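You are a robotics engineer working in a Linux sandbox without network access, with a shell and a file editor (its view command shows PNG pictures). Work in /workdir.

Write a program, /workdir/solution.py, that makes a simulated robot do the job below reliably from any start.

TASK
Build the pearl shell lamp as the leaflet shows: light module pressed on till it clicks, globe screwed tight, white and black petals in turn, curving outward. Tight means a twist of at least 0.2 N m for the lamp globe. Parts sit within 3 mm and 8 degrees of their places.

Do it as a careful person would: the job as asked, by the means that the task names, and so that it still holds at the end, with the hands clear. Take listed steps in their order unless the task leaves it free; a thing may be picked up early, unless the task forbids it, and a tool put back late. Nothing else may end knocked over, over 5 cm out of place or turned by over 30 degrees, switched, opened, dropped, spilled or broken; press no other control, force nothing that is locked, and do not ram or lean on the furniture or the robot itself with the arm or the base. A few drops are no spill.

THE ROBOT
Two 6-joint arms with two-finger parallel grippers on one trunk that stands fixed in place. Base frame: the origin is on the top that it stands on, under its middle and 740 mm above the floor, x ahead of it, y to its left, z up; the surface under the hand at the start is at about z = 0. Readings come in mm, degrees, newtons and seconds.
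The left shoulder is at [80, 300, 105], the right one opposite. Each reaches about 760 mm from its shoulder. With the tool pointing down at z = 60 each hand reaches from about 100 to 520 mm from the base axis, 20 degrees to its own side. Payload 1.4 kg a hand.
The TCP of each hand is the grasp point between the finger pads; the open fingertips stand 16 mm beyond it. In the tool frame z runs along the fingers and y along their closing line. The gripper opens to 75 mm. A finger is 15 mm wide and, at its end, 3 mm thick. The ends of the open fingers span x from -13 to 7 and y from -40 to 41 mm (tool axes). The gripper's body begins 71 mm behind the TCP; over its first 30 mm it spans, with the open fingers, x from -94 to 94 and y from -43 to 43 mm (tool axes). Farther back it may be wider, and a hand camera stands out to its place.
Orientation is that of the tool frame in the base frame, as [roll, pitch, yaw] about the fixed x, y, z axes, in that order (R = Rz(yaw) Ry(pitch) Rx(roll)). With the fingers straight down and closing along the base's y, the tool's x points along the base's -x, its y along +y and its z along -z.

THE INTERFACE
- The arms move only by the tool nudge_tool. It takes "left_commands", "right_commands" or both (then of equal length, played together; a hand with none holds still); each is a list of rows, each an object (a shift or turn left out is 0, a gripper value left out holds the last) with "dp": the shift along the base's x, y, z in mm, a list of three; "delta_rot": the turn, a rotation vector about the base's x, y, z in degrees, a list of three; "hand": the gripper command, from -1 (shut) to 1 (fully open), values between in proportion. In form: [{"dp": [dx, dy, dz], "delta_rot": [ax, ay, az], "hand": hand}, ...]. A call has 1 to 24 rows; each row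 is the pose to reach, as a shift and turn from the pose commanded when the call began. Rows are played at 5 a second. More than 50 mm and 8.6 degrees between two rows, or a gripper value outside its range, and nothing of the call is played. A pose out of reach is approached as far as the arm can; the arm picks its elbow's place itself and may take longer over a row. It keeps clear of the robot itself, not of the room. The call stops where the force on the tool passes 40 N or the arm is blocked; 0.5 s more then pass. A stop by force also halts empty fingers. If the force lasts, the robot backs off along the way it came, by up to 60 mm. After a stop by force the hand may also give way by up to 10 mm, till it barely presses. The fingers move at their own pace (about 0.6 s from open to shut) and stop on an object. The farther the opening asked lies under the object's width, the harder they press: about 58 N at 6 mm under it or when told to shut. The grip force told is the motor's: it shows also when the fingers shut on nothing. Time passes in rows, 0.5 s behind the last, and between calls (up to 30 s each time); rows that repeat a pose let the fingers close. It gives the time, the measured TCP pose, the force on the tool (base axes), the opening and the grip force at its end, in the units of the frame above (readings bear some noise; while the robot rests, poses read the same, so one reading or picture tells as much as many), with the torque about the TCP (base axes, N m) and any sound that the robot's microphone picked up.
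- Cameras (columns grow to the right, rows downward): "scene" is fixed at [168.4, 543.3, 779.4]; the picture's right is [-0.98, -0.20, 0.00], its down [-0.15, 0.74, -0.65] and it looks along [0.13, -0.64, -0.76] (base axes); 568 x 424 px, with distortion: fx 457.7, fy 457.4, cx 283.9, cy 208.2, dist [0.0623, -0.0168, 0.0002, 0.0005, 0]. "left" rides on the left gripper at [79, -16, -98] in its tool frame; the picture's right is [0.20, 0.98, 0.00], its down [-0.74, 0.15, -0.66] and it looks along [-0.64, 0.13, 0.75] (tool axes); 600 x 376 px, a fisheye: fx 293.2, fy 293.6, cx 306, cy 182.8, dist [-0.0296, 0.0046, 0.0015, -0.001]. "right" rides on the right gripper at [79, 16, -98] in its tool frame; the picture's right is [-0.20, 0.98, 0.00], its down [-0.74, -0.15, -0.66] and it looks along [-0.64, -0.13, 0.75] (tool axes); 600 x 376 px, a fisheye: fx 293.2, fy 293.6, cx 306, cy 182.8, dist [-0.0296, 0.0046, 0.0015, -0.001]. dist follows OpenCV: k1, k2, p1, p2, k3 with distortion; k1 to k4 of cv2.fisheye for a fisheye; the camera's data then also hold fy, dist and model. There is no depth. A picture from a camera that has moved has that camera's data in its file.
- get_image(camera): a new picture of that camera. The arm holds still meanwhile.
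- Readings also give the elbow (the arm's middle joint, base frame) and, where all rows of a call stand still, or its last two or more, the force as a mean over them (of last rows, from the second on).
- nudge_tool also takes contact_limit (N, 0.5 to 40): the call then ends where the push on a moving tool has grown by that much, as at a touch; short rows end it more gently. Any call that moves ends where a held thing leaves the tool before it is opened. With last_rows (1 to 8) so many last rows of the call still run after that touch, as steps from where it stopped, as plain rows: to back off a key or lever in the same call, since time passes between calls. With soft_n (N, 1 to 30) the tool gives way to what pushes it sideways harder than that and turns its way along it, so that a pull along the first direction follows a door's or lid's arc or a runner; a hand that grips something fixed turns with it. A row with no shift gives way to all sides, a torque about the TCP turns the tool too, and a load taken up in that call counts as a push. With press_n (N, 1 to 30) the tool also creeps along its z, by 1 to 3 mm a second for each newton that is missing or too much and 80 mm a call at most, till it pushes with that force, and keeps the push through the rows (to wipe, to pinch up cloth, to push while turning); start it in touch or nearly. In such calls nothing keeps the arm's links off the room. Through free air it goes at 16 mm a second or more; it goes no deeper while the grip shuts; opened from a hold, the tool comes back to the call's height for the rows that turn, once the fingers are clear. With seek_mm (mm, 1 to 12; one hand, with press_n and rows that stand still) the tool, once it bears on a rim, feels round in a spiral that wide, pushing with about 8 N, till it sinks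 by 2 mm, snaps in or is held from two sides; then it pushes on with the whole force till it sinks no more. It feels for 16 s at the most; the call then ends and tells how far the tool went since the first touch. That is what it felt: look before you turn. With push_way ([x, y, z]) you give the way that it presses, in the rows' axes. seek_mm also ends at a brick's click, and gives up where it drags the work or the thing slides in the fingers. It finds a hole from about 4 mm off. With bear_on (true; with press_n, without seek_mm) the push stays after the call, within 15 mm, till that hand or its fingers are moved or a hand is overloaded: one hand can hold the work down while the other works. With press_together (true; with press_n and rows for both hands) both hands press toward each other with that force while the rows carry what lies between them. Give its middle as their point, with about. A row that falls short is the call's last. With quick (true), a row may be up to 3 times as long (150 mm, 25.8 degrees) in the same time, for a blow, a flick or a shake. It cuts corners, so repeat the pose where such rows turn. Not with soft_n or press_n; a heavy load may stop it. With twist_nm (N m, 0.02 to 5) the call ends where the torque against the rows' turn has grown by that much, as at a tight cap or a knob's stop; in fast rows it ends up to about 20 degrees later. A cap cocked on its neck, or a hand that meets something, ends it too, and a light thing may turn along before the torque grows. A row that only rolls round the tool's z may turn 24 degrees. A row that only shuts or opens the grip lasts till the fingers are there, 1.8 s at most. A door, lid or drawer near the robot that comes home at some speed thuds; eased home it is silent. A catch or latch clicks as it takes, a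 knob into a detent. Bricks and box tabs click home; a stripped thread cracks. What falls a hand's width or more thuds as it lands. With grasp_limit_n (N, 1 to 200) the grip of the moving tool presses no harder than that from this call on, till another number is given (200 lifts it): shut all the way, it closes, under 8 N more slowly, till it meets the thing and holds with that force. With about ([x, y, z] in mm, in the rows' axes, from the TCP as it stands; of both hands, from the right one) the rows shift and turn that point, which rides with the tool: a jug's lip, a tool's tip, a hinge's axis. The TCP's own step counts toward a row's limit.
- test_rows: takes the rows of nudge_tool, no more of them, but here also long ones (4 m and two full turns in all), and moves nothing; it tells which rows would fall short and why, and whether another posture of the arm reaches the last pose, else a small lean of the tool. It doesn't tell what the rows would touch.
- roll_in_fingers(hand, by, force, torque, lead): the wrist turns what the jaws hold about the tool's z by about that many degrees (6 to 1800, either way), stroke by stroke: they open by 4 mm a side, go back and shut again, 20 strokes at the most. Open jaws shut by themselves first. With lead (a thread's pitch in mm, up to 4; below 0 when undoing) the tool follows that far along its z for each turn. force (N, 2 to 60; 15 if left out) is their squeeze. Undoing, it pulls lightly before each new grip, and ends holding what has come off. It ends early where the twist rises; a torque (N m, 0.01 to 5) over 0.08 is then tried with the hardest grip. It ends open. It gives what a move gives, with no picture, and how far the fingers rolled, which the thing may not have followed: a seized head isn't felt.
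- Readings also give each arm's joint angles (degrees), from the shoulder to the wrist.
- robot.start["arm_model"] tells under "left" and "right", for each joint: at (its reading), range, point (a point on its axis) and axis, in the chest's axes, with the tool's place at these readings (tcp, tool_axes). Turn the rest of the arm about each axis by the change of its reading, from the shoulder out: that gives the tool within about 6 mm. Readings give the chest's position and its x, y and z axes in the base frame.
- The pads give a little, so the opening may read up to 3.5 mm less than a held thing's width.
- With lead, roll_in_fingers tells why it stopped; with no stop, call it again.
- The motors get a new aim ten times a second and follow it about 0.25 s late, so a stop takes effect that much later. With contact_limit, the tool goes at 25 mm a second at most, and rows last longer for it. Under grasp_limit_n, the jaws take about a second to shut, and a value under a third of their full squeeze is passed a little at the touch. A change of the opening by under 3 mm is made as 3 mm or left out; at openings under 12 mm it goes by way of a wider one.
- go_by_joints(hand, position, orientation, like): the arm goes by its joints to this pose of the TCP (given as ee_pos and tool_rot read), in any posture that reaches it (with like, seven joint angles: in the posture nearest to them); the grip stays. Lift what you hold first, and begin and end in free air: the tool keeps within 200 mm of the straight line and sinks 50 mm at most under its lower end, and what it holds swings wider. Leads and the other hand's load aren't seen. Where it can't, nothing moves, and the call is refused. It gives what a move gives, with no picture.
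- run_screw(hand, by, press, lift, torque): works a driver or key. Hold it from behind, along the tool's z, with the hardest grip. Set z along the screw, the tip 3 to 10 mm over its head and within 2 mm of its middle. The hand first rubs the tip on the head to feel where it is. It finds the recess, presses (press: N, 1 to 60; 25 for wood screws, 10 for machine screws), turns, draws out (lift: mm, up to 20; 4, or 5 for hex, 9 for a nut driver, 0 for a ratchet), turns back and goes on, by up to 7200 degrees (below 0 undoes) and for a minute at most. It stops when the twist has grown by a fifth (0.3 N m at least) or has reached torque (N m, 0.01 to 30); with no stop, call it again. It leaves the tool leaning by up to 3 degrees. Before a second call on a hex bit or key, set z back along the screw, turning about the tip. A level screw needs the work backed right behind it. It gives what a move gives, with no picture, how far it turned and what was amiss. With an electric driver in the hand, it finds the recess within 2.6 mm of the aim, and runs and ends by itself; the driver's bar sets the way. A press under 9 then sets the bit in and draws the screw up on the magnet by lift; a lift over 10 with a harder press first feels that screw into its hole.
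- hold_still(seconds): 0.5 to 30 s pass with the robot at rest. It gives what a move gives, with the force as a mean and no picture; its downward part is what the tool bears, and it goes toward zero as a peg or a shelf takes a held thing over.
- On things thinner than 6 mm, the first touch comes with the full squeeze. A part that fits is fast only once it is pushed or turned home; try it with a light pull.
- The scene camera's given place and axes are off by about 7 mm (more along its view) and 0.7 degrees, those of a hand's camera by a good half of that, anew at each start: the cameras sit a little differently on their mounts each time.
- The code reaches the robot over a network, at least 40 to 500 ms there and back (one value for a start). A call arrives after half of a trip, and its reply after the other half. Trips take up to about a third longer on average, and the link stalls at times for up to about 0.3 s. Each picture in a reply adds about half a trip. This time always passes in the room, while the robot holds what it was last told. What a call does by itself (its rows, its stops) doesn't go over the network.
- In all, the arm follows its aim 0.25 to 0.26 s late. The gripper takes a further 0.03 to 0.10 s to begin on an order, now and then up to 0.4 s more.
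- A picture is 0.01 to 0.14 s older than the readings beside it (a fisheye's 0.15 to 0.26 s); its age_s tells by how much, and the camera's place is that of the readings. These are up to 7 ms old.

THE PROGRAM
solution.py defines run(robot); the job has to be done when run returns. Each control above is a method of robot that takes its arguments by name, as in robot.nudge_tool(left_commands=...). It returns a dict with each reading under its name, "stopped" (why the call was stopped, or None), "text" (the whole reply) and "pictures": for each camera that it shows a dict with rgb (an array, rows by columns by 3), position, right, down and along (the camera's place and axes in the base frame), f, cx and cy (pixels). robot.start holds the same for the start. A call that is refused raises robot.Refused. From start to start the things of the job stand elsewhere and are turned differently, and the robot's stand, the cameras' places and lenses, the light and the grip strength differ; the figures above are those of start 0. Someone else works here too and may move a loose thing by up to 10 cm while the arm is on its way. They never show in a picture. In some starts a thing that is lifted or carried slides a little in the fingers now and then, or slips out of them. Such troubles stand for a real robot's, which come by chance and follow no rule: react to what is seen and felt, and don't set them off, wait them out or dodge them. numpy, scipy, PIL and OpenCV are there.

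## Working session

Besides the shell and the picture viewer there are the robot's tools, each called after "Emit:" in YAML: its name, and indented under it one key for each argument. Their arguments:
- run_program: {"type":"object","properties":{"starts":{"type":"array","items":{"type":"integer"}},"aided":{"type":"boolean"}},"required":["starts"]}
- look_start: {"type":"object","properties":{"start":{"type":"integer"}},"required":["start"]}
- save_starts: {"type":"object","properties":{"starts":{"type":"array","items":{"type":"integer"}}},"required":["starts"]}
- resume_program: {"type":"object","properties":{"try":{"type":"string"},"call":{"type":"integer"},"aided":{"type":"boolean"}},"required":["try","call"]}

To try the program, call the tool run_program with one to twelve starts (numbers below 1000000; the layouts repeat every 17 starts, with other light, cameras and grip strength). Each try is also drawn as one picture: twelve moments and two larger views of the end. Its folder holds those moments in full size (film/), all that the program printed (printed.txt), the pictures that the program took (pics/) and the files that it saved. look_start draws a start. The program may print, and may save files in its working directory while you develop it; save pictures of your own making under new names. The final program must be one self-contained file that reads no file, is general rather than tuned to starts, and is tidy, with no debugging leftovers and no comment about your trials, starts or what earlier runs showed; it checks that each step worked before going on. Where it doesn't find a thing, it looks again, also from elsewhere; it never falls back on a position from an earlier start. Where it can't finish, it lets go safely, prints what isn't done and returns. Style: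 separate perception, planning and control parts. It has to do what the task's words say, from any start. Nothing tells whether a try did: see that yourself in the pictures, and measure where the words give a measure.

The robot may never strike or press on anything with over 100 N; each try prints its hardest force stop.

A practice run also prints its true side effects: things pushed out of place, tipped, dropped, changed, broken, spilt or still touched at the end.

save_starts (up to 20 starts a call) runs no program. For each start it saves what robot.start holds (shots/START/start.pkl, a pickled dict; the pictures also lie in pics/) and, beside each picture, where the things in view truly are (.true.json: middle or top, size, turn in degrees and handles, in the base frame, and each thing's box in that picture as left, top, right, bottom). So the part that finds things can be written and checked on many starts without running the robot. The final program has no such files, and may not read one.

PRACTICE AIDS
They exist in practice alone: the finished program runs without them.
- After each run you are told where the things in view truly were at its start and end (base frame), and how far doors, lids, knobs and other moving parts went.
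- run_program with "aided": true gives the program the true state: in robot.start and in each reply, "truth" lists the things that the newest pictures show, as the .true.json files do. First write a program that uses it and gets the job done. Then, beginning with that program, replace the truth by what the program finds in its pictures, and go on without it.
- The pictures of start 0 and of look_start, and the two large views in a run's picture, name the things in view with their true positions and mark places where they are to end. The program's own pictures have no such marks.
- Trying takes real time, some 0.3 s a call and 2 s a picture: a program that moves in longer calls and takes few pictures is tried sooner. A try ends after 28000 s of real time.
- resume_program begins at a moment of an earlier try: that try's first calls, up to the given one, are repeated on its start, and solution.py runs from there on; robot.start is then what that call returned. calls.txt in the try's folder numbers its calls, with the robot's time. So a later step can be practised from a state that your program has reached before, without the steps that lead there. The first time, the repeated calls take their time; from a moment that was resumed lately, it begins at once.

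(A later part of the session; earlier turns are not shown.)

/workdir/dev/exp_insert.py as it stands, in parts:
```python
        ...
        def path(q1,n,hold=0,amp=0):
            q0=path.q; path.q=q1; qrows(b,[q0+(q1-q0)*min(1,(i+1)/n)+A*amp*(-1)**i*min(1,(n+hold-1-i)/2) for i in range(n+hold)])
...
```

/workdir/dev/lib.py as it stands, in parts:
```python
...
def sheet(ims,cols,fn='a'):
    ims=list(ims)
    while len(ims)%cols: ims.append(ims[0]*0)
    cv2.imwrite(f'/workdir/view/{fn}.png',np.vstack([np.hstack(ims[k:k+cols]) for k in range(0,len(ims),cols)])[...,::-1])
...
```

```bash
cd /workdir; cat src/10_geometry.py src/15_shapes.py
```

```text
"""Builds the pearl shell lamp: battery, light module, globe, white petals, black petals.

Lengths are in mm and angles in degrees. A pose is a 4 x 4 matrix in the base frame.
The file has five parts: geometry, perception, planning, control and the job itself.
"""
import itertools
from dataclasses import dataclass, field

import cv2
import numpy as np
from numpy.linalg import inv, norm
from scipy.optimize import least_squares
from scipy.spatial.transform import Rotation

# ======================================================================================
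# GEOMETRY: poses, the arms' kinematics and the shapes of the things
# ======================================================================================

UP = np.array([0.0, 0.0, 1.0])
SIDES = {"left": 1.0, "right": -1.0}


def shift(x=0.0, y=0.0, z=0.0):
    """A translation; like turn, it takes arrays and then gives a stack of poses."""
    x, y, z = np.broadcast_arrays(x, y, z)
    pose = np.tile(np.eye(4), x.shape + (1, 1))
    pose[..., :3, 3] = np.stack([x, y, z], -1)
    return pose


def turn(axis, degrees):
    angle = np.radians(degrees)
    i, j = {"x": (1, 2), "y": (2, 0), "z": (0, 1)}[axis]
    pose = np.tile(np.eye(4), np.shape(angle) + (1, 1))
    pose[..., i, i] = pose[..., j, j] = np.cos(angle)
    pose[..., j, i] = np.sin(angle)
    pose[..., i, j] = -np.sin(angle)
    return pose


def make_pose(position, rotation):
    pose = np.eye(4)
    pose[:3, :3], pose[:3, 3] = rotation, position
    return pose


def screw(step):
    """The pose of a six-vector: a shift and a rotation vector."""
    return make_pose(step[:3], cv2.Rodrigues(np.radians(np.asarray(step[3:], float)))[0])


def unscrew(pose):
    return np.r_[pose[:3, 3], Rotation.from_matrix(pose[:3, :3]).as_rotvec(degrees=True)]


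def difference(goal, start):
    """The shift and the turn, both along the base's axes, that take start to goal."""
    return unscrew(make_pose(goal[:3, 3] - start[:3, 3], goal[:3, :3] @ start[:3, :3].T))


def stepped(pose, step):
    """The reverse of difference."""
    return make_pose(pose[:3, 3] + step[:3], screw(step)[:3, :3] @ pose[:3, :3])


def apply(pose, points):
    return np.asarray(points, float) @ np.swapaxes(pose[..., :3, :3], -1, -2) + (
        pose[..., None, :3, 3] if pose.ndim > 2 else pose[:3, 3])


def unit(vectors):
    return vectors / np.maximum(norm(vectors, axis=-1, keepdims=True), 1e-9)


def heading(vector):
    return np.degrees(np.arctan2(vector[..., 1], vector[..., 0]))


def angle_between(a, b):
    return np.degrees(np.arccos(np.clip(np.sum(unit(a) * unit(b), -1), -1, 1)))


def wrapped(degrees, period=360.0):
    return (degrees + period / 2) % period - period / 2


JOINT_MIN = np.array([-148.0, -88, 2, -88, 2, -118])
JOINT_MAX = np.array([173.0, 118, 175, 88, 178, 118])
WRIST_TO_TOOL = shift(166.3, 0, -44) @ turn("y", 90)


def link_poses(side, joints):
    """The frames of the shoulder, the elbow, the forearm's end, the wrist and the tool."""
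    q = np.moveaxis(np.asarray(joints, float), -1, 0)
    shoulder = shift(60, 300 * side, 105) @ turn("z", -side * q[0]) @ shift(20) @ turn("y", q[1])
    elbow = shoulder @ shift(z=264) @ turn("y", q[2] - 90)
    forearm = elbow @ shift(245, 0, 60) @ turn("y", q[3])
    wrist = forearm @ shift(74) @ turn("z", side * (q[4] - 90))
    return shoulder, elbow, forearm, wrist, wrist @ turn("x", -side * q[5]) @ WRIST_TO_TOOL


def inverse_kinematics(side, tool):
    """The joint angles for tool poses; NaN where the arm is too short."""
    wrist = tool @ inv(WRIST_TO_TOOL)
    centre = wrist[..., :3, 3] - [60, 300 * side, 105]
    azimuth = heading(centre)
    local = turn("z", -azimuth) @ wrist
    swing = np.degrees(np.arcsin(np.clip(local[..., 1, 0], -1, 1)))
    pitch = (np.degrees(np.arctan2(-local[..., 2, 0], local[..., 0, 0])) + 90) % 360 - 90
    rest = turn("z", -swing) @ turn("y", -pitch) @ local
    roll = np.degrees(np.arctan2(rest[..., 2, 1], rest[..., 1, 1]))
    out = np.hypot(centre[..., 0], centre[..., 1]) - 20 - 74 * np.cos(np.radians(pitch))
    up = centre[..., 2] + 74 * np.sin(np.radians(pitch))
    upper, lower = 264.0, np.hypot(245, 60)
    cosine = (out ** 2 + up ** 2 - upper ** 2 - lower ** 2) / (2 * upper * lower)
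    bend = np.arccos(np.where(abs(cosine) <= 1, cosine, np.nan))
    lean = np.degrees(np.arctan2(out, up) - np.arctan2(lower * np.sin(bend), upper + lower * cosine))
    elbow = np.degrees(bend + np.arctan2(60, 245))
    return np.stack([-side * azimuth, lean, elbow, pitch - lean - elbow + 90, 90 + side * swing, -side * roll], -1)


def joint_margin(joints):
    """How far the joint that is nearest to its limit is from it."""
    return np.nan_to_num(np.minimum(joints - JOINT_MIN, JOINT_MAX - joints).min(-1), nan=-99.0)


class Shape:
    """A closed surface lofted through rings of points, with a material for each band."""

    def __init__(self, rings, materials, spacing=3.0):
        rings = np.asarray(rings, float)
        caps = [np.broadcast_to(ring.mean(0), ring.shape)[None] for ring in (rings[0], rings[-1])]
        grid = np.concatenate([caps[0], rings, caps[1]])
        a, b = grid[:-1], np.roll(grid[:-1], -1, 1)
        d, c = grid[1:], np.roll(grid[1:], -1, 1)
        bands, around = a.shape[:2]
        self.points = rings.reshape(-1, 3)
        self.middle = (self.points.min(0) + self.points.max(0)) / 2
        self.radius = norm(self.points - self.middle, axis=1).max()
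        self.quads = np.stack([a, b, c, d], 2).reshape(-1, 4, 3)
        self.centres = self.quads.mean(1)
        self.normals = unit(np.cross(c - a, d - b)).reshape(-1, 3)
        self.materials = np.repeat(materials, around)
        face = np.arange(bands * around).reshape(bands, around)
        edges = [(a[1:-1], d[1:-1], face[1:-1], np.roll(face, 1, 1)[1:-1]), (a[1:], b[1:], face[1:], face[:-1])]
        start, end, one, other = (np.concatenate([e[k].reshape((-1,) + e[k].shape[2:]) for e in edges])
                                  for k in range(4))
        counts = np.maximum(np.round(norm(end - start, axis=1) / spacing), 1).astype(int)
        edge = np.repeat(np.arange(len(counts)), counts)
        along = np.concatenate([(np.arange(n) + 0.5) / n for n in counts])[:, None]
        self.edge_points = start[edge] + along * (end - start)[edge]
        self.edge_steps = (end - start)[edge] / counts[edge, None]
        self.edge_faces = np.stack([one[edge], other[edge]], 1)

    def facing(self, eye):
        return np.sum(self.normals * (eye - self.centres), 1) > 0

    def hides(self, eye, points):
        """Which points lie behind this shape when seen from the eye (all in its own frame)."""
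        front = self.facing(eye)
        corners = self.quads[front] - eye
        rays = points - eye
        within = np.ones((len(points), len(corners)), bool)
        for k in range(4):
            within &= rays @ np.cross(corners[:, k], corners[:, (k + 1) % 4]).T <= 0
        depth = np.sum(self.normals[front] * (self.centres[front] - eye), 1)
        return (within & ((rays - 1.5 * unit(rays)) @ self.normals[front].T < depth)).any(1)

    def outline(self, eye):
        """The visible points on the silhouette and on the borders between materials.

        Gives the points, the steps along the edge, the way out of the material, and the material.
        """
        faces = self.edge_faces
        front = self.facing(eye)[faces]
        border = front.all(1) & (self.materials[faces[:, 0]] != self.materials[faces[:, 1]])
        chosen = (front[:, 0] != front[:, 1]) | border
        faces, front, border = faces[chosen], front[chosen], border[chosen]
        first = np.where(border, self.materials[faces[:, 0]] < self.materials[faces[:, 1]], front[:, 0])
        inner, outer = np.where(first, faces.T, faces.T[::-1])
        points, steps = self.edge_points[chosen], self.edge_steps[chosen]
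        away = np.where(border[:, None], self.centres[outer] - self.centres[inner],
                        self.normals[inner] + self.normals[outer])
        outward = unit(np.cross(steps, points - eye))
        outward *= np.sign(np.sum(outward * away, 1))[:, None]
        seen = ~self.hides(eye, points + 0.3 * outward)
        return points[seen], steps[seen], outward[seen], self.materials[inner][seen]


BRASS, BLUE, ORANGE, CREAM, WHITE, PEARL, TEAL, WOOD, DARK, TABLE = range(10)


def turned_shape(profile, materials, around=32, spacing=3.0):
    """A body of revolution about z from (radius, height) pairs."""
    angles = np.arange(around) * 2 * np.pi / around
    return Shape([np.c_[r * np.cos(angles), r * np.sin(angles), np.full(around, z)] for r, z in profile],
                 materials, spacing)


def oblong(x0, x1, y0, y1, z):
    return [(x0, y0, z), (x1, y0, z), (x1, y1, z), (x0, y1, z)]
```

```bash
cd /workdir; cat dev/lib.py; cat dev/collect.py
```

```text
import numpy as np, pickle, cv2
from scipy.spatial.transform import Rotation as Rot
SIDE={'left':1.,'right':-1.}
def rx(a): return Rot.from_euler('x',a,degrees=True).as_matrix()
def ry(a): return Rot.from_euler('y',a,degrees=True).as_matrix()
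def rz(a): return Rot.from_euler('z',a,degrees=True).as_matrix()
T0=np.array([[0,0,1.],[0,1,0],[-1,0,0]])
LO=np.array([-148,-88,2,-88,2,-118.]); HI=np.array([173,118,175,88,178,118.])
def fk(h,q,full=False):
    s=SIDE[h]
    R=rz(-s*q[0]); p=np.array([60,300*s,105.])+R@[20,0,0]; pts=[p]
    R=R@ry(q[1]); p=p+R@[0,0,264.]; pts.append(p)
    R=R@ry(q[2]-90); p=p+R@[245,0,60.]; pts.append(p)
    R=R@ry(q[3]); p=p+R@[74,0,0.]; pts.append(p)
    R=R@rz(s*(q[4]-90))@rx(-s*q[5]); p=p+R@[166.3,0,-44.]
    return (p,R@T0,pts) if full else (p,R@T0)
def ik(h,p,R):
    s=SIDE[h]
    W=p-166.3*R[:,2]-44*R[:,0]-[60,300*s,105]
    a=np.degrees(np.arctan2(W[1],W[0]))
    M=rz(-a)@R@T0.T
    z=M[:,0]
    q6=np.degrees(np.arcsin(np.clip(z[1],-1,1))); pit=np.degrees(np.arctan2(-z[2],z[0]))
    if pit<-90: pit+=360
    N=rz(-q6)@ry(-pit)@M
    roll=np.degrees(np.arctan2(N[2,1],N[1,1]))
    r=np.hypot(W[0],W[1])-20-74*np.cos(np.radians(pit)); zz=W[2]+74*np.sin(np.radians(pit))
    L1,L2=264.,np.hypot(245,60); d=np.hypot(r,zz)
    c=(d*d-L1*L1-L2*L2)/(2*L1*L2)
    if abs(c)>1: return None
    b=np.arccos(c)
    q2=np.degrees(np.arctan2(r,zz)-np.arctan2(L2*np.sin(b),L1+L2*np.cos(b)))
    q4=np.degrees(b+np.arctan2(60,245))
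    return np.array([-s*a,q2,q4,pit-q2-(q4-90),90+s*q6,-s*roll])
def margin(q): return -99 if q is None else float(np.min(np.minimum(q-LO,HI-q)))
def pose(r,h): return np.array(r[h+'_ee_pos']),Rot.from_euler('xyz',r[h+'_tool_rot'],degrees=True).as_matrix()
def joints(r,h): return np.delete(np.array(r[h+'_joint angles']),2)
D=np.diag([-1.,1,-1])
def ori(yaw,pitch,roll=0): return rz(yaw)@ry(-pitch)@D@rz(roll)
def eul(R): return [float(x) for x in Rot.from_matrix(R).as_euler('xyz',degrees=True)]
def rv(R): return Rot.from_matrix(R).as_rotvec(degrees=True)
def rm(v): return Rot.from_rotvec(v,degrees=True).as_matrix()
if __name__=='__main__':
    d=pickle.load(open('/workdir/shots/0/start.pkl','rb'))
    for h in SIDE:
        p,R=pose(d,h); q=joints(d,h); print(p,fk(h,q)[0],rv(R.T@fk(h,q)[1]),q,ik(h,p,R))
        q=np.array([20,30,80,40,60,50.]); print(ik(h,*fk(h,q)))
    for z in (20,60,80,110,140):
      for pit in (0,10,20,30,45,60,90):
        rs=[r for r in range(50,800,5) if margin(ik('left',np.array([60.+r,300,z]),ori(0,pit)))>1]
        print(z,pit,rs[0] if rs else None,rs[-1] if rs else None,end=' | ')
      print()
def dgo(robot,h,p,R):
    p=np.array(p,float); q=ik(h,p,R)
    if q is None: print('no ik',p); return None
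    try:
        r=robot.go_by_joints(hand=h,position=list(map(float,p)),orientation=eul(R))
        pp,RR=pose(r,h)
        print(r['time_s'],r['stopped'],'q',np.round(q,1),np.round(joints(r,h)-q,1),'err',np.round(pp-p,1),np.round(rv(RR@R.T),1),r[h+'_ft_force'])
        return r
    except robot.Refused as e: print('refused',e,np.round(q,1))
class Log:
    """wraps robot, records all calls"""
    def __init__(s,robot): s.r=robot; s.start=robot.start; s.Refused=robot.Refused; s.log=[('start',{},robot.start)]
    def __getattr__(s,n):
        f=getattr(s.r,n)
        def g(**k):
            r=f(**k); s.log.append((n,k,r)); return r
        return g
    def save(s): pickle.dump(s.log,open('log.pkl','wb'))
class Arm:
    def __init__(s,robot,h):
        s.robot=robot; s.h=h; s.r=robot.start; s.sync()
    def sync(s): s.p,s.R=pose(s.r,s.h)
    def jump(s,q):
        p,R=fk(s.h,q); s.r=s.robot.go_by_joints(hand=s.h,position=list(map(float,p)),orientation=eul(R)); s.p,s.R=p,R
    def rows(s,poses,hand=None,**k):
        for i in range(0,len(poses),24):
            ch=poses[i:i+24]
            rows=[{'dp':[float(x) for x in p-s.p],'delta_rot':[float(x) for x in rv(R@s.R.T)]} for p,R in ch]
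            if hand is not None:
                for r in rows: r['hand']=hand
            s.r=s.robot.nudge_tool(**{s.h+'_commands':rows},**k)
            if s.r['stopped']:
                print('stopped:',s.r['stopped']); s.sync(); return False
            s.p,s.R=ch[-1]
        return True
    def toq(s,q,mm=40,deg=7.5,**k):
        q0=ik(s.h,s.p,s.R); n=1
        while True:
            P=[fk(s.h,q0+(q-q0)*i/n) for i in range(n+1)]
            if all(np.linalg.norm(a[0]-b[0])<mm and np.linalg.norm(rv(a[1]@b[1].T))<deg for a,b in zip(P,P[1:])): break
            n+=1
        return s.rows(P[1:],**k)
    def line(s,p,R=None,mm=30,deg=7.5,hold=0,**k):
        R=s.R if R is None else R; p=np.array(p,float); v=rv(R@s.R.T)
        n=int(max(np.linalg.norm(p-s.p)/mm,np.linalg.norm(v)/deg))+1
        return s.rows([(s.p+(p-s.p)*i/n,rm(v*i/n)@s.R) for i in range(1,n+1)]+[(p,R)]*hold,**k)
    def grip(s,v,**k): return s.rows([(s.p,s.R)],hand=v,**k)
    def look(s): return s.robot.get_image(camera=s.h)['pictures'][s.h]
    @property
    def q(s): return joints(s.r,s.h)
    @property
    def meas(s): return pose(s.r,s.h)
    def say(s,t=''):
        p,R=s.meas; r=s.r; h=s.h
        print(t,'t',r['time_s'],'p',p,'err',np.round(p-s.p,1),np.round(rv(R@s.R.T),1),'F',r[h+'_ft_force'],r[h+'_moment'],'gap',r[h+'_finger_gap'],r[h+'_finger_force'],{k:v for k,v in r.items() if k not in KNOWN and v is not None and 'allow' not in k})
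KNOWN={'text','time_s','chest position','chest axes','truth','pictures','arm_model'}|{h+'_'+k for h in SIDE for k in ('ee_pos','tool_rot','ft_force','moment','finger_gap','finger_force','joint angles','elbow')}
def campose(pic): return np.array(pic['position']),np.array([pic['right'],pic['down'],pic['along']]).T
def proj_c(pic,X):
    X=np.asarray(X,float); k=pic['dist']
    if pic['model']=='fisheye':
        r=np.hypot(X[...,0],X[...,1]); t=np.arctan2(r,X[...,2]); t2=t*t
        s=t*(1+t2*(k[0]+t2*(k[1]+t2*(k[2]+t2*k[3]))))/np.maximum(r,1e-9)
        return np.stack([pic['f']*X[...,0]*s+pic['cx'],pic['fy']*X[...,1]*s+pic['cy']],-1)
    x=X[...,0]/X[...,2];y=X[...,1]/X[...,2];r2=x*x+y*y;s=1+r2*(k[0]+r2*(k[1]+r2*k[4]))
    return np.stack([pic['f']*(x*s+2*k[2]*x*y+k[3]*(r2+2*x*x))+pic['cx'],pic['fy']*(y*s+k[2]*(r2+2*y*y)+2*k[3]*x*y)+pic['cy']],-1)
def ray_c(pic,uv):
    uv=np.asarray(uv,float); k=pic['dist']; x=(uv[...,0]-pic['cx'])/pic['f']; y=(uv[...,1]-pic['cy'])/pic['fy']
    d=np.maximum(np.hypot(x,y),1e-9); t=d.copy()
    if pic['model']=='fisheye':
        for _ in range(8): t2=t*t; t=d/(1+t2*(k[0]+t2*(k[1]+t2*(k[2]+t2*k[3]))))
    else:
        for _ in range(8): t2=t*t; t=d/(1+t2*(k[0]+t2*k[1]))
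        t=np.arctan(t)
    return np.stack([x/d*np.sin(t),y/d*np.sin(t),np.cos(t)],-1)
def mount(start,h):
    p,R=pose(start,h); c,C=campose(start['pictures'][h]); return R.T@(c-p),R.T@C
def harness(main):
    def run(robot):
        import sys,contextlib,traceback
        robot=Log(robot); np.set_printoptions(precision=2,suppress=True,linewidth=200)
        with open('out.txt','w') as f, contextlib.redirect_stdout(f):
            try: main(robot)
            except Exception: traceback.print_exc(file=f); traceback.print_exc()
            finally: robot.save()
    return run
def thing(r,name): return [t for t in r['truth'] if name in t['name']]
import os,re
def startno(): return int(re.search(r'start(\d+)',os.getcwd()).group(1))
class CArm(Arm):
    """poses are true poses"""
    def __init__(s,robot,h,cal=None):
        s.cal=(cal or pickle.load(open(f'/workdir/dev/cal_{startno()}.pkl','rb')))[h]; Arm.__init__(s,robot,h)
    def true(s,p,R):
        p,R=fk(s.h,ik(s.h,p,R)+s.cal['dq']); return p+s.cal['t'],R
    def qof(s,p,R):
        q=ik(s.h,np.array(p,float)-s.cal['t'],R); return None if q is None else q-s.cal['dq']
    def read(s,p,R): return fk(s.h,s.qof(p,R))
    @property
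    def at(s): return s.true(*s.meas)
    @property
    def aim(s): return s.true(s.p,s.R)
    def go(s,p,R,**k):
        q=s.qof(p,R); assert margin(q)>0,(q,p); return s.toq(q,**k)
    def lin(s,p,R=None,mm=30,deg=7.5,hold=0,**k):
        p0,R0=s.aim; R=R0 if R is None else R; p=np.array(p,float); v=rv(R@R0.T)
        n=int(max(np.linalg.norm(p-p0)/mm,np.linalg.norm(v)/deg))+1
        P=[s.read(p0+(p-p0)*i/n,rm(v*i/n)@R0) for i in range(1,n+1)]
        return s.rows(P+P[-1:]*hold,**k)
    def rest(s,n=2): return s.rows([(s.p,s.R)]*n)
    def settle(s,p,R,tol=1.0,n=4):
        p=np.array(p,float)
        for i in range(n):
            s.rest(); e=p-s.at[0]
            if np.linalg.norm(e)<tol: break
            s.lin(s.aim[0]+0.8*e,R)
    def look(s):
        pic=Arm.look(s); c,C=campose(pic); mt=s.cal['mt']; R=Rot.from_matrix(C@mt[1].T).as_matrix(); p,R=s.true(c-R@mt[0],R)
        pic['c']=p+R@s.cal['c']; pic['C']=R@s.cal['C']; pic['p']=p; pic['R']=R; pic['h']=s.h; return pic
    def say(s,t=''):
        p,R=s.at; r=s.r; h=s.h
        print(t,'t',r['time_s'],'p',p.round(1),'err',np.round(p-s.aim[0],1),np.round(rv(R@s.aim[1].T),1),'F',r[h+'_ft_force'],r[h+'_moment'],'gap',r[h+'_finger_gap'],r[h+'_finger_force'],{k:v for k,v in r.items() if k not in KNOWN and v is not None and 'allow' not in k})
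def brief(r,name): return [(t['centre'],t['yaw'],t['tilt']) for t in thing(r,name)]
def pics(run): return [r['pictures'][k['camera']] for n,k,r in pickle.load(open(f'/workdir/runs/{run}/log.pkl','rb')) if n=='get_image']
def P2(pic,X): return proj_c(pic,(np.asarray(X,float)-pic['c'])@pic['C'])
def samp(im,uv,m=cv2.INTER_LINEAR):
    sh=uv.shape[:-1]; u=uv.reshape(-1,sh[-1],2).astype(np.float32)
    return cv2.remap(im,u[...,0],u[...,1],m).reshape(sh+im.shape[2:])
def zoom(pic,X,mm=130,n=300):
    d=np.array(X,float)-pic['c']; d/=np.linalg.norm(d); r=np.cross(d,[0,0,1]); r/=np.linalg.norm(r); dn=np.cross(d,r)
    g=np.linspace(-mm/2,mm/2,n); return samp(pic['rgb'],P2(pic,X+g[None,:,None]*r+g[:,None,None]*dn),cv2.INTER_CUBIC)
def sheet(ims,cols,fn='a'):
    ims=list(ims)
    while len(ims)%cols: ims.append(ims[0]*0)
    cv2.imwrite(f'/workdir/view/{fn}.png',np.vstack([np.hstack(ims[k:k+cols]) for k in range(0,len(ims),cols)])[...,::-1])
KP=np.array([350,350,350,50,14,12.])
def jac(h,q):
    p,R=fk(h,q); J=np.zeros((6,6))
    for i in range(6):
        d=np.zeros(6); d[i]=1e-3; p2,R2=fk(h,q+d); J[:3,i]=(p2-p)/np.radians(1e-3)/1000; J[3:,i]=rv(R2@R.T)/1e-3
    return J
def qest(h,r):
    q=joints(r,h); p,R=pose(r,h); p0,R0=fk(h,q); J=jac(h,q)*np.r_[[17.453]*3,[1]*3][:,None]
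    A=np.vstack([J,np.eye(6)]); b=np.r_[p-p0,rv(R@R0.T),np.zeros(6)]
    return q+np.linalg.lstsq(A,b,rcond=None)[0]
def qrows(a,Q,**k): return a.rows([fk(a.h,q) for q in Q],**k)
def dither(a,q,amp=0.8,n=10):
    A=np.array([.35,.5,.6,1.0,1.6,1.6])*amp
    qrows(a,[q+A*(-1)**i*(1-i/n) for i in range(n)]+[q,q])
def push(a,F,at=None,q=None,n=4,**k):
    """command = present joints + deflection that gives force F at point at"""
    q=qest(a.h,a.r) if q is None else q; p=a.at[0]; W=np.r_[F,np.cross((at-p)/1000,F) if at is not None else np.zeros(3)]
    q1=q+np.degrees(jac(a.h,q).T@W/KP); q0=ik(a.h,a.p,a.R)
    return qrows(a,[q0+(q1-q0)*(i+1)/n for i in range(n)]+[q1]*2,**k)
def T4(p,R=np.eye(3)):
    T=np.eye(4); T[:3,:3]=R; T[:3,3]=p; return T
inv=np.linalg.inv
def PR(T): return T[:3,3].copy(),T[:3,:3].copy()
def frame(z,y): z=np.array(z,float); y=np.array(y,float); return np.c_[np.cross(y,z),y,z]
def meet(h1,G1s,h2,G2s,centre,n=3000,seed=0):
    rng=np.random.default_rng(seed); best=(-999,)
    def sc(T,G1,G2):
        m=min(margin(ik(h,*PR(T@G@T4([0,0,-d])))) for h,G in ((h1,G1),(h2,G2)) for d in (0,60))
        return min(m,25)-100*max(0,(T@G2)[2,2]+.4)-np.linalg.norm(T[:3,3]-centre)/20
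    for i in range(n):
        G1=G1s[rng.integers(len(G1s))]; G2=G2s[rng.integers(len(G2s))]
        R=ori(-SIDE[h1]*rng.uniform(20,100),rng.uniform(20,70),rng.uniform(-180,180))@G1[:3,:3].T
        T=T4(centre+rng.normal(0,20,3),R); s=sc(T,G1,G2)
        if s>best[0]: best=(s,T,G1,G2)
    return best
def petalT(t):
    R=rz(t['yaw'])@rx(t['tilt']); return T4(np.array(t['centre'])-R@[0,13.5,49],R)
def tabgrasp(flip,lean=0):
    return T4([0,0,4],frame([0,-1,0],[1,0,0]))@T4([0,0,0],rz(180*flip))@T4([0,0,0],ry((18+lean)*(1 if flip else -1)))@T4([0,0,-8.5])
def facegrasp(flip,psi,s=28.):
    c,sn=np.cos(np.radians(s)),np.sin(np.radians(s))
    return T4([0,12.8,72],frame([0,-sn,-c],[0,c,-sn]))@T4([0,0,0],ry(psi))@T4([0,0,0],rz(180*flip))@T4([0,0,-8.])
def slotT(B,az): return T4(np.array([B[0],B[1],26.])+rz(az)@[60,0,0],rz(az-90))
import sys; sys.path.insert(0,'/workdir/dev')
from lib import *
import json
SURVEY=[[-50,-13,102,61,87,25],[-53,-25,97,78,86,23],[-45,-45,116,80,82,17],[0,-45,116,80,82,17],[0,-24,96,78,90,0],[0,-4,93,60,90,0],[33,-14,84,81,84,94],[29,-31,111,81,85,45],[45,-44,115,79,90,0],[50,-38,102,73,72,71]]
PARK=np.array([-25,-25,97,70,90,0.])
def run(robot):
    things={}; rec=[]; rng=np.random.default_rng(startno())
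    def note(r):
        for t in r.get('truth',[]): things[(t['name'],tuple(np.round(np.array(t['centre'])/8)))]={k:v for k,v in t.items() if k!='box'}
    note(robot.start); arms={h:Arm(robot,h) for h in SIDE}
    def look(a,tag):
        a.rows([(a.p,a.R)]*2); r=robot.get_image(camera=a.h); note(r); p=r['pictures'][a.h]
        rec.append(dict(tag=tag,h=a.h,gap=a.r[a.h+'_finger_gap'],q=a.q,cmd=ik(a.h,a.p,a.R),pic={k:v for k,v in p.items() if k!='rgb'},truth=r.get('truth')))
    for h,a in arms.items():
        for q in SURVEY: a.toq(np.array(q,float)); look(a,'survey')
        a.toq(PARK)
    B=np.array([t for t in things.values() if t['name']=='lamp base'][0]['centre'],float); B[2]=40
    def ok(h,p,R):
        q=ik(h,p,R)
        if margin(q)<6 or q[1]<-55: return None
        E=p+np.array([[0,0,16],[-94,45,-70],[-94,-45,-70],[95,0,-98],[-44,0,-180]])@R.T
        if (E[:,2]<85).any() or (E[:,0]-.73*E[:,2]>440).any() or (np.hypot(E[:,0]+10,E[:,1])<95).any() or (E[:,1]*SIDE[h]<-170).any(): return None
        return q
    def views(h,X,n,d0,d1,pmax,dirs):
        C=[]
        for i in range(3000):
            az=np.degrees(np.arctan2(X[1]-300*SIDE[h],X[0]-60)); R=ori(az+rng.uniform(-60,60),rng.uniform(0,pmax),rng.uniform(-110,110))
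            v=R@dirs; p=X-v/np.linalg.norm(v)*rng.uniform(d0,d1)-R@[79,0,-98]; q=ok(h,p,R)
            if q is not None: C.append(q)
            if len(C)>60: break
        if not C: return []
        C=np.array(C); S=[C[0]]
        for i in range(n-1): S.append(C[np.min([np.linalg.norm((C-s)*[2,1,1,1,1,.5],axis=1) for s in S],0).argmax()])
        return sorted(S,key=lambda q:q[5])
    def go(a,q):
        q0=ik(a.h,a.p,a.R)
        if any(ok(a.h,*fk(a.h,q0+(q-q0)*t)) is None for t in np.linspace(0,1,12)):
            m=np.array([q0[0],-25,97,70,90,0.]); a.toq(m); m[0]=q[0]; a.toq(m)
        a.toq(q)
    for h,a in arms.items():
        V=views(h,B,5,190,260,65,np.array([-.33,0,1])) or views(h,B,5,260,380,75,np.array([-.33,0,1]))
        for q in V: go(a,q); look(a,'base')
        for t in list(things.values()):
            X=np.array(t['centre'],float)
            if X[1]*SIDE[h]<=0 or any(w in t['name'] for w in ('base','leaflet','half')): continue
            for q in views(h,X,2,190,215,45,np.array([-.4,0,1])): go(a,q); look(a,t['name'])
        go(a,PARK)
    pickle.dump(dict(rec=rec,things=list(things.values()),mount={h:T4(*mount(robot.start,h)) for h in SIDE}),open('data.pkl','wb'))
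```

```bash
cd /workdir; cat dev/exp_insert.py; cat dev/fing.py; cat dev/cal.py; cat dev/sheet.py; ls runs/037_start102 runs/037_start102/pics | head -40
```

```text
import sys; sys.path.insert(0,'/workdir/dev')
from lib import *
K=np.array([350,350,350,18,14,12.])
def main(robot):
    b=CArm(robot,'right'); B=np.array([301,53,0.]); Z=np.array([0,0,1.])
    S=slotT(B,-128); A=np.array([.35,.5,.6,1.0,1.6,1.6])
    def near(r,p): return min(thing(r,'petal'),key=lambda t:np.linalg.norm(np.array(t['centre'])-p))
    def kin(): return (inv(S)@T4(*b.at)@inv(G))[:3,3]
    def T(tag=''):
        t=near(b.r,S[:3,3]); c=(inv(S)@np.r_[t['centre'],1])[:3]-[0,13.5,49]
        print(tag,int(c[2]),kin().round(1),end='|'); return t
    def to(a,O):
        q=a.qof(*PR(O@G)); a.toq(q); dither(a,q,.6)
        return 0*q
    b.grip(-1,grasp_limit_n=200); b.rest(); b.sync(); q=qest('right',b.r); dither(b,q,.4)
    G=inv(S)@T4(*b.at); T('in'); print()
    for amp,off in [(a,o) for a in (.3,0) for o in [(0,0),(0,2),(2,2),(-2,2),(0,3.5),(2,-1),(-2,-1)]]:
        b.lin(b.at[0]+25*Z,mm=5,hold=1); off=np.r_[off,0]
        def P(p,k=1): return S@T4(p,rx(15*k)@ry(7*k))
        bias=to(b,P(off+[-3,2,18])); print(amp,off[:2],end=' ')
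        def Q(p,F,k=1):
            O=P(p,k); q=b.qof(*PR(O@G)); F=S[:3,:3]@np.array(F); W=np.r_[F,np.cross((O[:3,3]-(O@G)[:3,3])/1000,F)]
            return q+bias+np.degrees(jac(b.h,q).T@W/K)
        def path(q1,n,hold=0,amp=0):
            q0=path.q; path.q=q1; qrows(b,[q0+(q1-q0)*min(1,(i+1)/n)+A*amp*(-1)**i*min(1,(n+hold-1-i)/2) for i in range(n+hold)])
        path.q=ik(b.h,b.p,b.R)
        path(Q(off+[-3,2,12],[0,0,0]),5,1); T('down'); p0=kin(); Fx=0; Fy=-1.5
        for i in range(10):
            p=kin(); 
            if p[2]<11: break
            path(Q(p+[1.5*(i>0),-1.5,0]+Z*(min(p[2]-1.5,12)-p[2]),[Fx,Fy,-1.5]),2,4,amp); T()
            if kin()[0]-p[0]<1: Fx+=1.2
            if kin()[0]>off[0]+7: Fx=-1
            Fx=min(Fx,6)
        p=kin()*[1,1,0]
        path(Q(p+7*Z,[0,0,-1],0),8,0,amp)
        path(Q(p,[0,0,-1],0),6,1,amp); t=T('HOME'); print(t['tilt'],brief(b.r,'lamp base')[0][0][:2])
run=harness(main)
import lamp as L, lib, pickle, numpy as np, cv2
from lamp import *
from scipy.optimize import least_squares
np.set_printoptions(precision=2,suppress=True,linewidth=200)
# contour points of the fingers in start pictures (gap 75) and in run 011 (other gaps)
data=[]
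def contour(pic,gap,M):
    g=cv2.GaussianBlur(pic['rgb'].astype(np.float32).mean(2),(0,0),0.7)
    return g
for s in range(17):
    d=pickle.load(open(f'/workdir/shots/{s}/start.pkl','rb'))
    for h in SIDES: data.append((len(data),h,d['pictures'][h],75.))
log=pickle.load(open('/workdir/runs/011_start30/log.pkl','rb'))
for n,k,r in log:
    if 'left_finger_gap' in r: gp=r['left_finger_gap']
    if n=='get_image' and k['camera']=='left': data.append((34,'left',r['pictures']['left'],gp))
print([d[3] for d in data[34:]])
MT={h:make_pose([78.5,-16.3*s,-97.7],lib.mount(d,h)[1]) for h,s in SIDES.items()}
ZS=[-40,-5,8,16]
def rings(x,side,gap):
    v=x[:24].reshape(4,6); z=[-40,x[24],x[25],16]
    R=np.array([[(xb,yib,zz),(xf,yif,zz),(xf,yof,zz),(xb,yob,zz)] for (xb,xf,yib,yif,yof,yob),zz in zip(v,z)]); R[...,1]=side*(R[...,1]+gap/2)
    return R if side>0 else R[:,::-1]
def finger(x,side,gap): return Shape(rings(x,side,gap),[DARK]*5,2.5)
x=np.array([-47,6,0,0,20,10, -24,6,0,0,8,6, -14,6,0,0,5,4, -5,6,0,0,3,3, -8,5.]); m=np.zeros((35,6))
G=[contour(p,g,None) for _,h,p,g in data]
def edges(k,x,m,W):
    i,h,pic,gap=data[k]; cam=MT[h]@screw(m[i]); out=[]
    for side in (1,-1):
        P,S,O,_=finger(x,side,gap).outline(cam[:3,3]); ok=P[:,2]>-36; P,O=P[ok],O[ok]
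        u=lib.proj_c(pic,apply(inv(cam),P)); n=unit(lib.proj_c(pic,apply(inv(cam),P+O*.1))-u)
        s=np.arange(-W-1,W+1.1,.5); pr=lib.samp(G[k],u[:,None]+s[None,:,None]*n[:,None]); g=pr[:,4:]-pr[:,:-4]; j=g[:,1:-1].argmax(1)+1; r=np.arange(len(j))
        a,b,c=g[r,j-1],g[r,j],g[r,j+1]; off=s[j+2]+.25*(a-c)/np.minimum(a-2*b+c,-1e-6); ok=(b>12)&(abs(off)<W-.5)
        out.append((side,P[ok],(u+off[:,None]*n)[ok],n[ok]))
    return out
def fitm(k,x,m,W):
    E=edges(k,x,m,W); i,h,pic,gap=data[k]; P,U,N=(np.concatenate([e[j] for e in E]) for j in (1,2,3))
    return lambda y:((lib.proj_c(pic,apply(inv(MT[h]@screw(y)),P))-U)*N).sum(1)
SG=np.array([3,3,3,.3,.3,.3])
def fitall(W):
    for i in range(35):
        fs=[fitm(k,x,m,W) for k in range(len(data)) if data[k][0]==i]
        m[i]=least_squares(lambda y:np.concatenate([f(y)*.5 for f in fs]+[y/SG]),m[i],loss='soft_l1',f_scale=.5).x
def res(x,obs):
    o=[]
    for k,E in enumerate(obs):
        i,h,pic,gap=data[k]; cam=MT[h]@screw(m[i])
        for side,P,U,N in E:
            R0=rings(x0,side,gap).reshape(-1,3); key=(k,side)
            if key not in WT:
                Eg=[(i*4+j,i*4+4+j) for i in range(3) for j in range(4)]+[(i*4+j,i*4+(j+1)%4) for i in range(4) for j in range(4)]; Eg=np.array(Eg); A,B=R0[Eg[:,0]],R0[Eg[:,1]]
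                t=np.clip(((P[:,None]-A)*(B-A)).sum(2)/((B-A)**2).sum(1),0,1); j=norm(A+t[...,None]*(B-A)-P[:,None],axis=2).argmin(1); W=np.zeros((len(P),16)); r=np.arange(len(P)); W[r,Eg[j,0]]=1-t[r,j]; W[r,Eg[j,1]]=t[r,j]; WT[key]=W
            Q=WT[key]@rings(x,side,gap).reshape(-1,3)
            o.append(((lib.proj_c(pic,apply(inv(cam),Q))-U)*N).sum(1))
    return np.concatenate(o)
X0=x.copy(); PW=np.full(26,.7); PW[[20,21]]=10; PW[[1,7,13,19]]=3
for W in (14,12,8,6,5,4,4,4,3,3,3,3,3,3,3,3,3,3):
    fitall(W)
    if W<10:
        for h in SIDES:
            ii=[d[0] for d in data[:34] if d[1]==h]; m[ii]-=m[ii].mean(0)*.7
        obs=[edges(k,x,m,W+2) for k in range(len(data))]; x0=x.copy(); WT={}
        s=least_squares(lambda y:np.r_[res(y,obs),(y-X0)*PW],x,loss='soft_l1',f_scale=.5); x=s.x; print(W,np.median(abs(s.fun)))
fitall(3); print(x[:24].reshape(4,6),x[24:])
for h in SIDES:
    ii=[d[0] for d in data[:34] if d[1]==h]; t=np.array([(MT[h]@screw(m[i]))[:3,3]-MT[h][:3,3] for i in ii]); print(t.mean(0),t.std(0),m[ii,3:].std(0))
print('30 left',(MT['left']@screw(m[34]))[:3,3],m[34,3:],pickle.load(open('cal_30.pkl','rb'))['left']['c'])
ims=[]
for k in (0,1,7,38,40,41):
    i,h,pic,gap=data[k]; cam=MT[h]@screw(m[i]); im=cv2.resize((255*(pic['rgb']/255.)**.6).astype(np.uint8),None,fx=2,fy=2,interpolation=cv2.INTER_CUBIC)
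    for side in (1,-1):
        for u in lib.proj_c(pic,apply(inv(cam),finger(x,side,gap).outline(cam[:3,3])[0])): cv2.circle(im,tuple(np.round(u*2+.5).astype(int)),1,(255,0,0),-1)
    ims.append(im[220:520,350:850][::-1,::-1])
lib.sheet(ims,3)
from lib import *
from scipy.optimize import least_squares
import sys
def slots(pic):
    im=pic['rgb'].astype(np.float32); r=cv2.GaussianBlur(im[...,0],(0,0),0.6)
    k=cv2.getStructuringElement(cv2.MORPH_ELLIPSE,(19,19))
    bg=cv2.morphologyEx(r,cv2.MORPH_CLOSE,k); d=1-r/np.maximum(bg,1)
    n,L,st,ce=cv2.connectedComponentsWithStats((d>0.4).astype(np.uint8))
    out=[]
    for i in range(1,n):
        x,y,w,h,a=st[i]
        if a<8 or a>900 or x<4 or y<4 or x+w>596 or y+h>372: continue
        sl=np.s_[y-4:y+h+4,x-4:x+w+4]; m=(L[sl]==i).astype(np.uint8)
        m1=cv2.dilate(m,np.ones((3,3),np.uint8)); m2=cv2.dilate(m,np.ones((5,5),np.uint8)); ring=(cv2.dilate(m,np.ones((7,7),np.uint8))>0)&(m2==0)
        c=im[sl][ring]; ok=(c[:,0]>1.3*c[:,1])&(c[:,1]>1.15*c[:,2])
        if ok.mean()<0.75: continue
        v=r[sl]; hi=np.median(v[ring]); lo=np.percentile(v[m>0],40)
        wt=np.clip((hi-v)/(hi-lo),0,1); wt=np.clip((wt-0.2)/0.6,0,1)*m1
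        yy,xx=np.mgrid[sl]; out.append([(wt*xx).sum()/wt.sum(),(wt*yy).sum()/wt.sum(),wt.sum()])
    return np.array(out).reshape(-1,3)
def load(run):
    log=pickle.load(open(f'/workdir/runs/{run}/log.pkl','rb')); out=[]; last=log[0][2]; prev=last
    for n,k,r in log[1:]:
        if n=='get_image': out.append((k['camera'],r['pictures'][k['camera']],last,prev))
        elif 'time_s' in r: prev,last=last,r
    return log[0][2],out
def hexa(B,yaw,rad=60,z=38): 
    a=np.radians(yaw+60*np.arange(6)); return np.c_[B[0]+rad*np.cos(a),B[1]+rad*np.sin(a),np.full(6,z)]
def match(pic,S,B,yaw):
    c,C=campose(pic); d=ray_c(pic,S[:,:2])@C.T; P=c+d*((38-c[2])/d[:,2])[:,None]
    ok=(d[:,2]<0)&(np.linalg.norm(P[:,:2]-B[:2],axis=1)<110); S=S[ok]; H=hexa(B,yaw); U=proj_c(pic,(H-c)@C); best=None
    for i in range(len(S)):
        for j in range(6):
            if np.linalg.norm(S[i,:2]-U[j])>45: continue
            Dm=np.linalg.norm((U+S[i,:2]-U[j])[:,None]-S[None,:,:2],axis=2); sc=np.minimum(Dm.min(1),14).sum()
            if best is None or sc<best[0]: best=(sc,[(k,S[Dm[k].argmin(),:2]) for k in range(6) if Dm[k].min()<14])
    return best[1] if best else []
if __name__=='__main__':
  for run in sys.argv[1:]:
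    st,V=load(run); t=[t for t in st['truth'] if t['name']=='lamp base'][0]; B=np.array(t['centre']); data=[]
    for h,pic,r,prev in V:
        S=slots(pic); best=max((match(pic,S,B,t['yaw']+o) for o in (0,)),key=len)
        if len(best)<5: print(h,len(best),end='; '); continue
        c,C=campose(pic); H=hexa(B,t['yaw']); idx=[b[0] for b in best]; uv=np.array([b[1] for b in best])
        f=lambda x:(proj_c(pic,(H[idx]-c-x[:3])@(rm(x[3:])@C))-uv).ravel()
        s=least_squares(f,np.zeros(6)); e=np.sqrt(np.mean(s.fun**2))
        if e<0.6: data.append((h,{k:v for k,v in pic.items() if k!='rgb'},r,prev,idx,uv))
        if len(data)%6==0: print(h,len(best),np.round(s.x,1),round(e,2))
    print(len(data),'of',len(V)); pickle.dump((st,data),open(f'/workdir/runs/{run}/cal.pkl','wb'))
import sys,cv2,numpy as np,glob,os
# sheet.py out cols scale rot files...
out,cols,sc,rot=sys.argv[1],int(sys.argv[2]),float(sys.argv[3]),int(sys.argv[4])
ims=[]
for f in sys.argv[5:]:
    im=cv2.imread(f)
    if rot and 'scene' not in f: im=im[::-1,::-1].copy()
    im=cv2.resize(im,None,fx=sc,fy=sc,interpolation=cv2.INTER_CUBIC if sc>1 else cv2.INTER_AREA)
    cv2.putText(im,os.path.basename(f)[:-4],(5,18),0,0.55,(0,255,255),1,cv2.LINE_AA)
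    ims.append(im)
H=max(i.shape[0] for i in ims);W=max(i.shape[1] for i in ims)
ims=[cv2.copyMakeBorder(i,0,H-i.shape[0],0,W-i.shape[1],0) for i in ims]
while len(ims)%cols: ims.append(ims[0]*0)
cv2.imwrite(out,np.vstack([np.hstack(ims[k:k+cols]) for k in range(0,len(ims),cols)]))
runs/037_start102:
calls.txt
data.pkl
film
film.png
pics
printed.txt
solution.py

runs/037_start102/pics:
000_left.json
000_left.png
000_right.json
000_right.png
000_scene.json
000_scene.png
003_left.json
003_left.png
007_left.json
007_left.png
010_left.json
010_left.png
014_left.json
014_left.png
017_left.json
017_left.png
021_left.json
021_left.png
025_left.json
025_left.png
028_left.json
028_left.png
032_left.json
032_left.png
036_left.json
036_left.png
041_right.json
041_right.png
044_right.json
044_right.png
```

```bash
cd /workdir; rm -f view/a.png; python dev/sheet.py view/a.png 4 0.7 1 $(ls runs/037_start102/pics/*.png | sed -n 4,23p)
```

```text
(no output)
```

View /workdir/view/a.png

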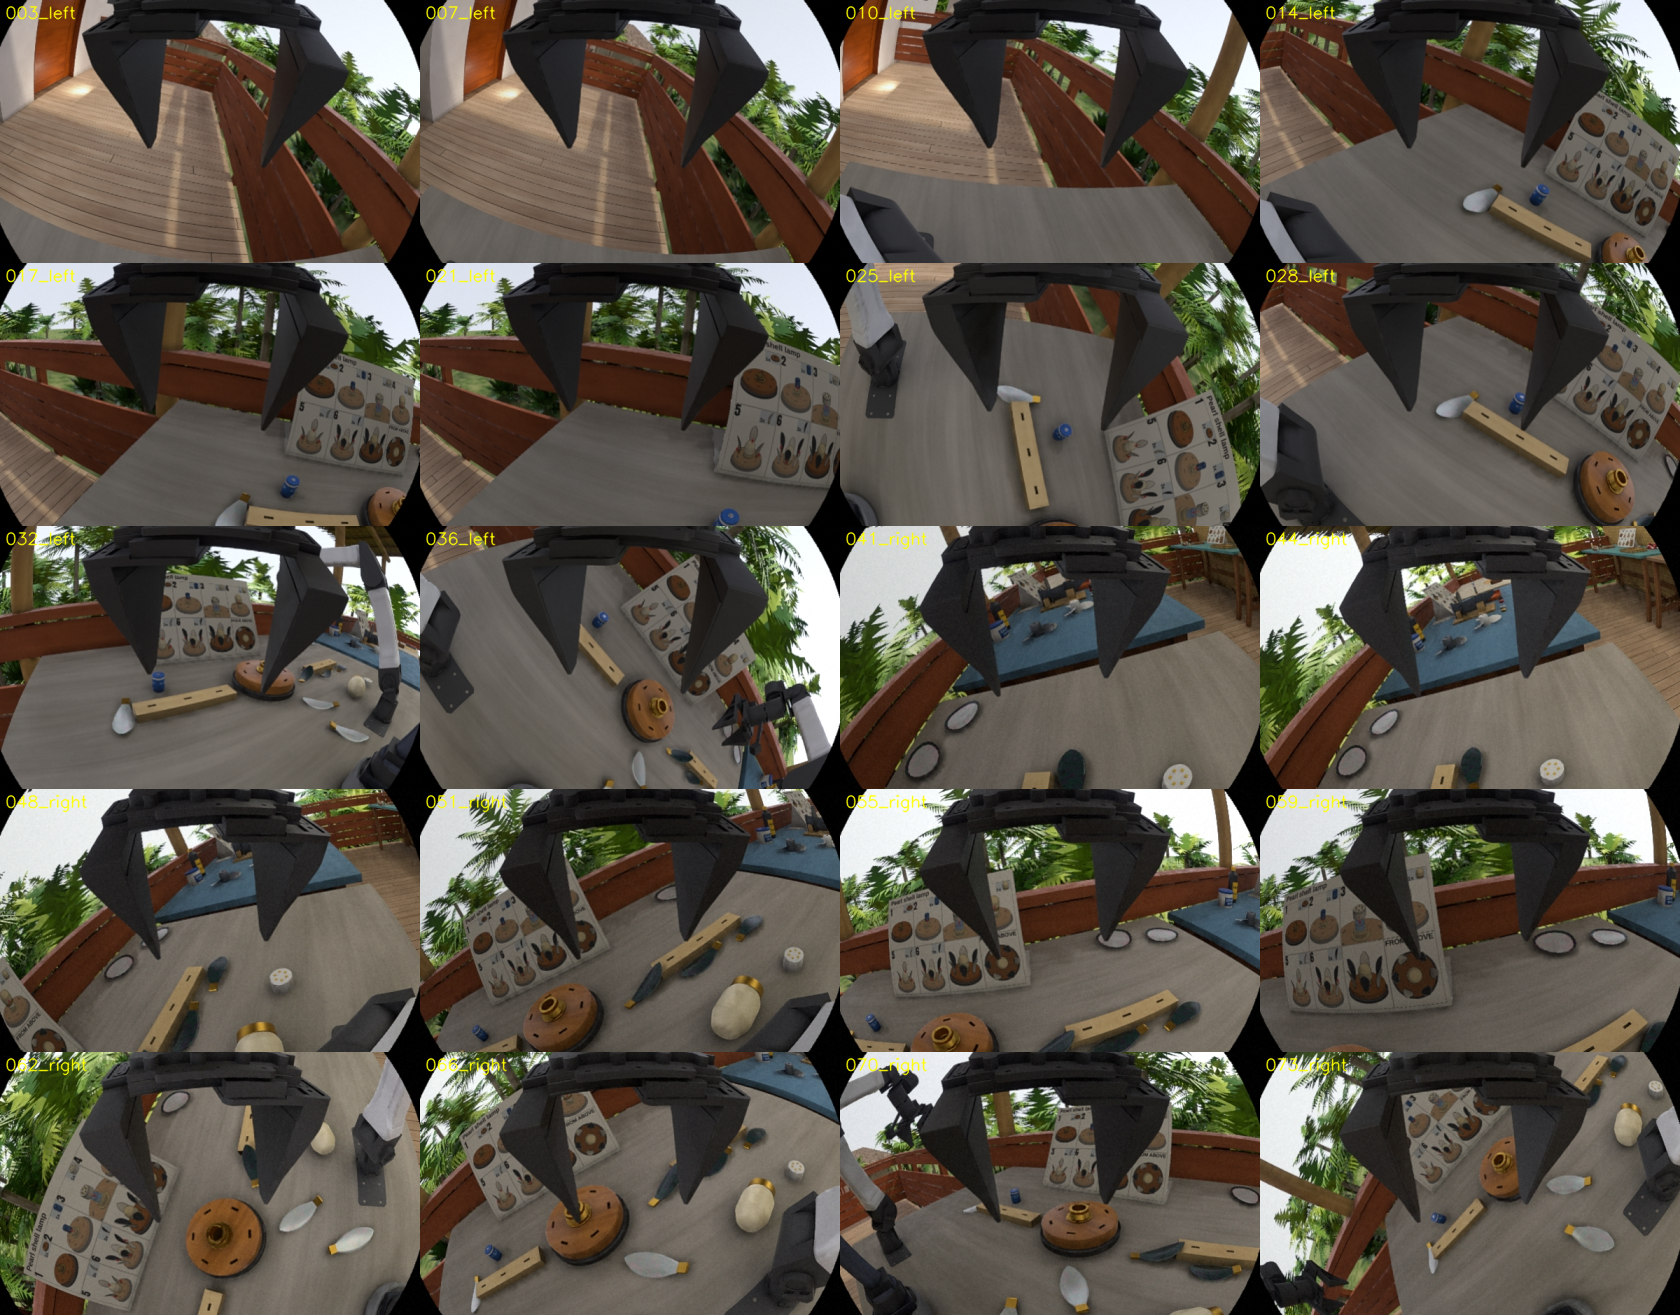

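```bash
cd /workdir; cat > dev/ds.py <<'E'
import sys; sys.path.insert(0,'/workdir/dev')
import pickle,glob,cv2,numpy as np
def load(s):
    d=pickle.load(open(f'/workdir/runs/037_start{s}/data.pkl','rb'))
    F=sorted(glob.glob(f'/workdir/runs/037_start{s}/pics/*.png'))[3:]
    for r,f in zip(d['rec'],F): r['pic']['rgb']=cv2.imread(f)[...,::-1].copy(); r['file']=f
    return d
E
cat > dev/t2.py <<'E'
from ds import *; import lib
rows=[]
for s in range(102,114):
    d=load(s); row=[]; seen=set()
    names=['lamp base','battery','light module','lamp globe','white petal','black petal']
    for n in names:
        c=[r for r in d['rec'] if (r['tag']=='base' and n=='lamp base') or (r['tag']!='base' and r['tag']!='survey' and r['tag'].split()[-1] in n and (r['tag']==n or 'petal' not in n))]
        if not c: row.append(np.zeros((130,130,3),np.uint8)); continue
        r=c[0]; t=[t for t in r['truth'] if t['name']==n or n in t['name']]
        if not t: row.append(np.zeros((130,130,3),np.uint8)); continue
        t=min(t,key=lambda t:abs((t['box'][0]+t['box'][2])/2-300)+abs((t['box'][1]+t['box'][3])/2-130)); b=t['box']; w=max(b[2]-b[0],b[3]-b[1])*1.15
        im=cv2.getRectSubPix(r['pic']['rgb'],(int(w),int(w)),((b[0]+b[2])/2,(b[1]+b[3])/2)); row.append(cv2.resize(im,(130,130),interpolation=cv2.INTER_CUBIC)[::-1,::-1])
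    rows+=row
print({t['name'] for t in d['things']})
lib.sheet(rows,12)
E
rm -f view/a.png; cd dev; python t2.py
```

```text
Traceback (most recent call last):
  File "/workdir/dev/t2.py", line 11, in <module>
    t=min(t,key=lambda t:abs((t['box'][0]+t['box'][2])/2-300)+abs((t['box'][1]+t['box'][3])/2-130)); b=t['box']; w=max(b[2]-b[0],b[3]-b[1])*1.15
  File "/workdir/dev/t2.py", line 11, in <lambda>
    t=min(t,key=lambda t:abs((t['box'][0]+t['box'][2])/2-300)+abs((t['box'][1]+t['box'][3])/2-130)); b=t['box']; w=max(b[2]-b[0],b[3]-b[1])*1.15
                              ~^^^^^^^
KeyError: 'box'
```

View /workdir/view/a.png

```text
The path /workdir/view/a.png does not exist. Please provide a valid path.
```

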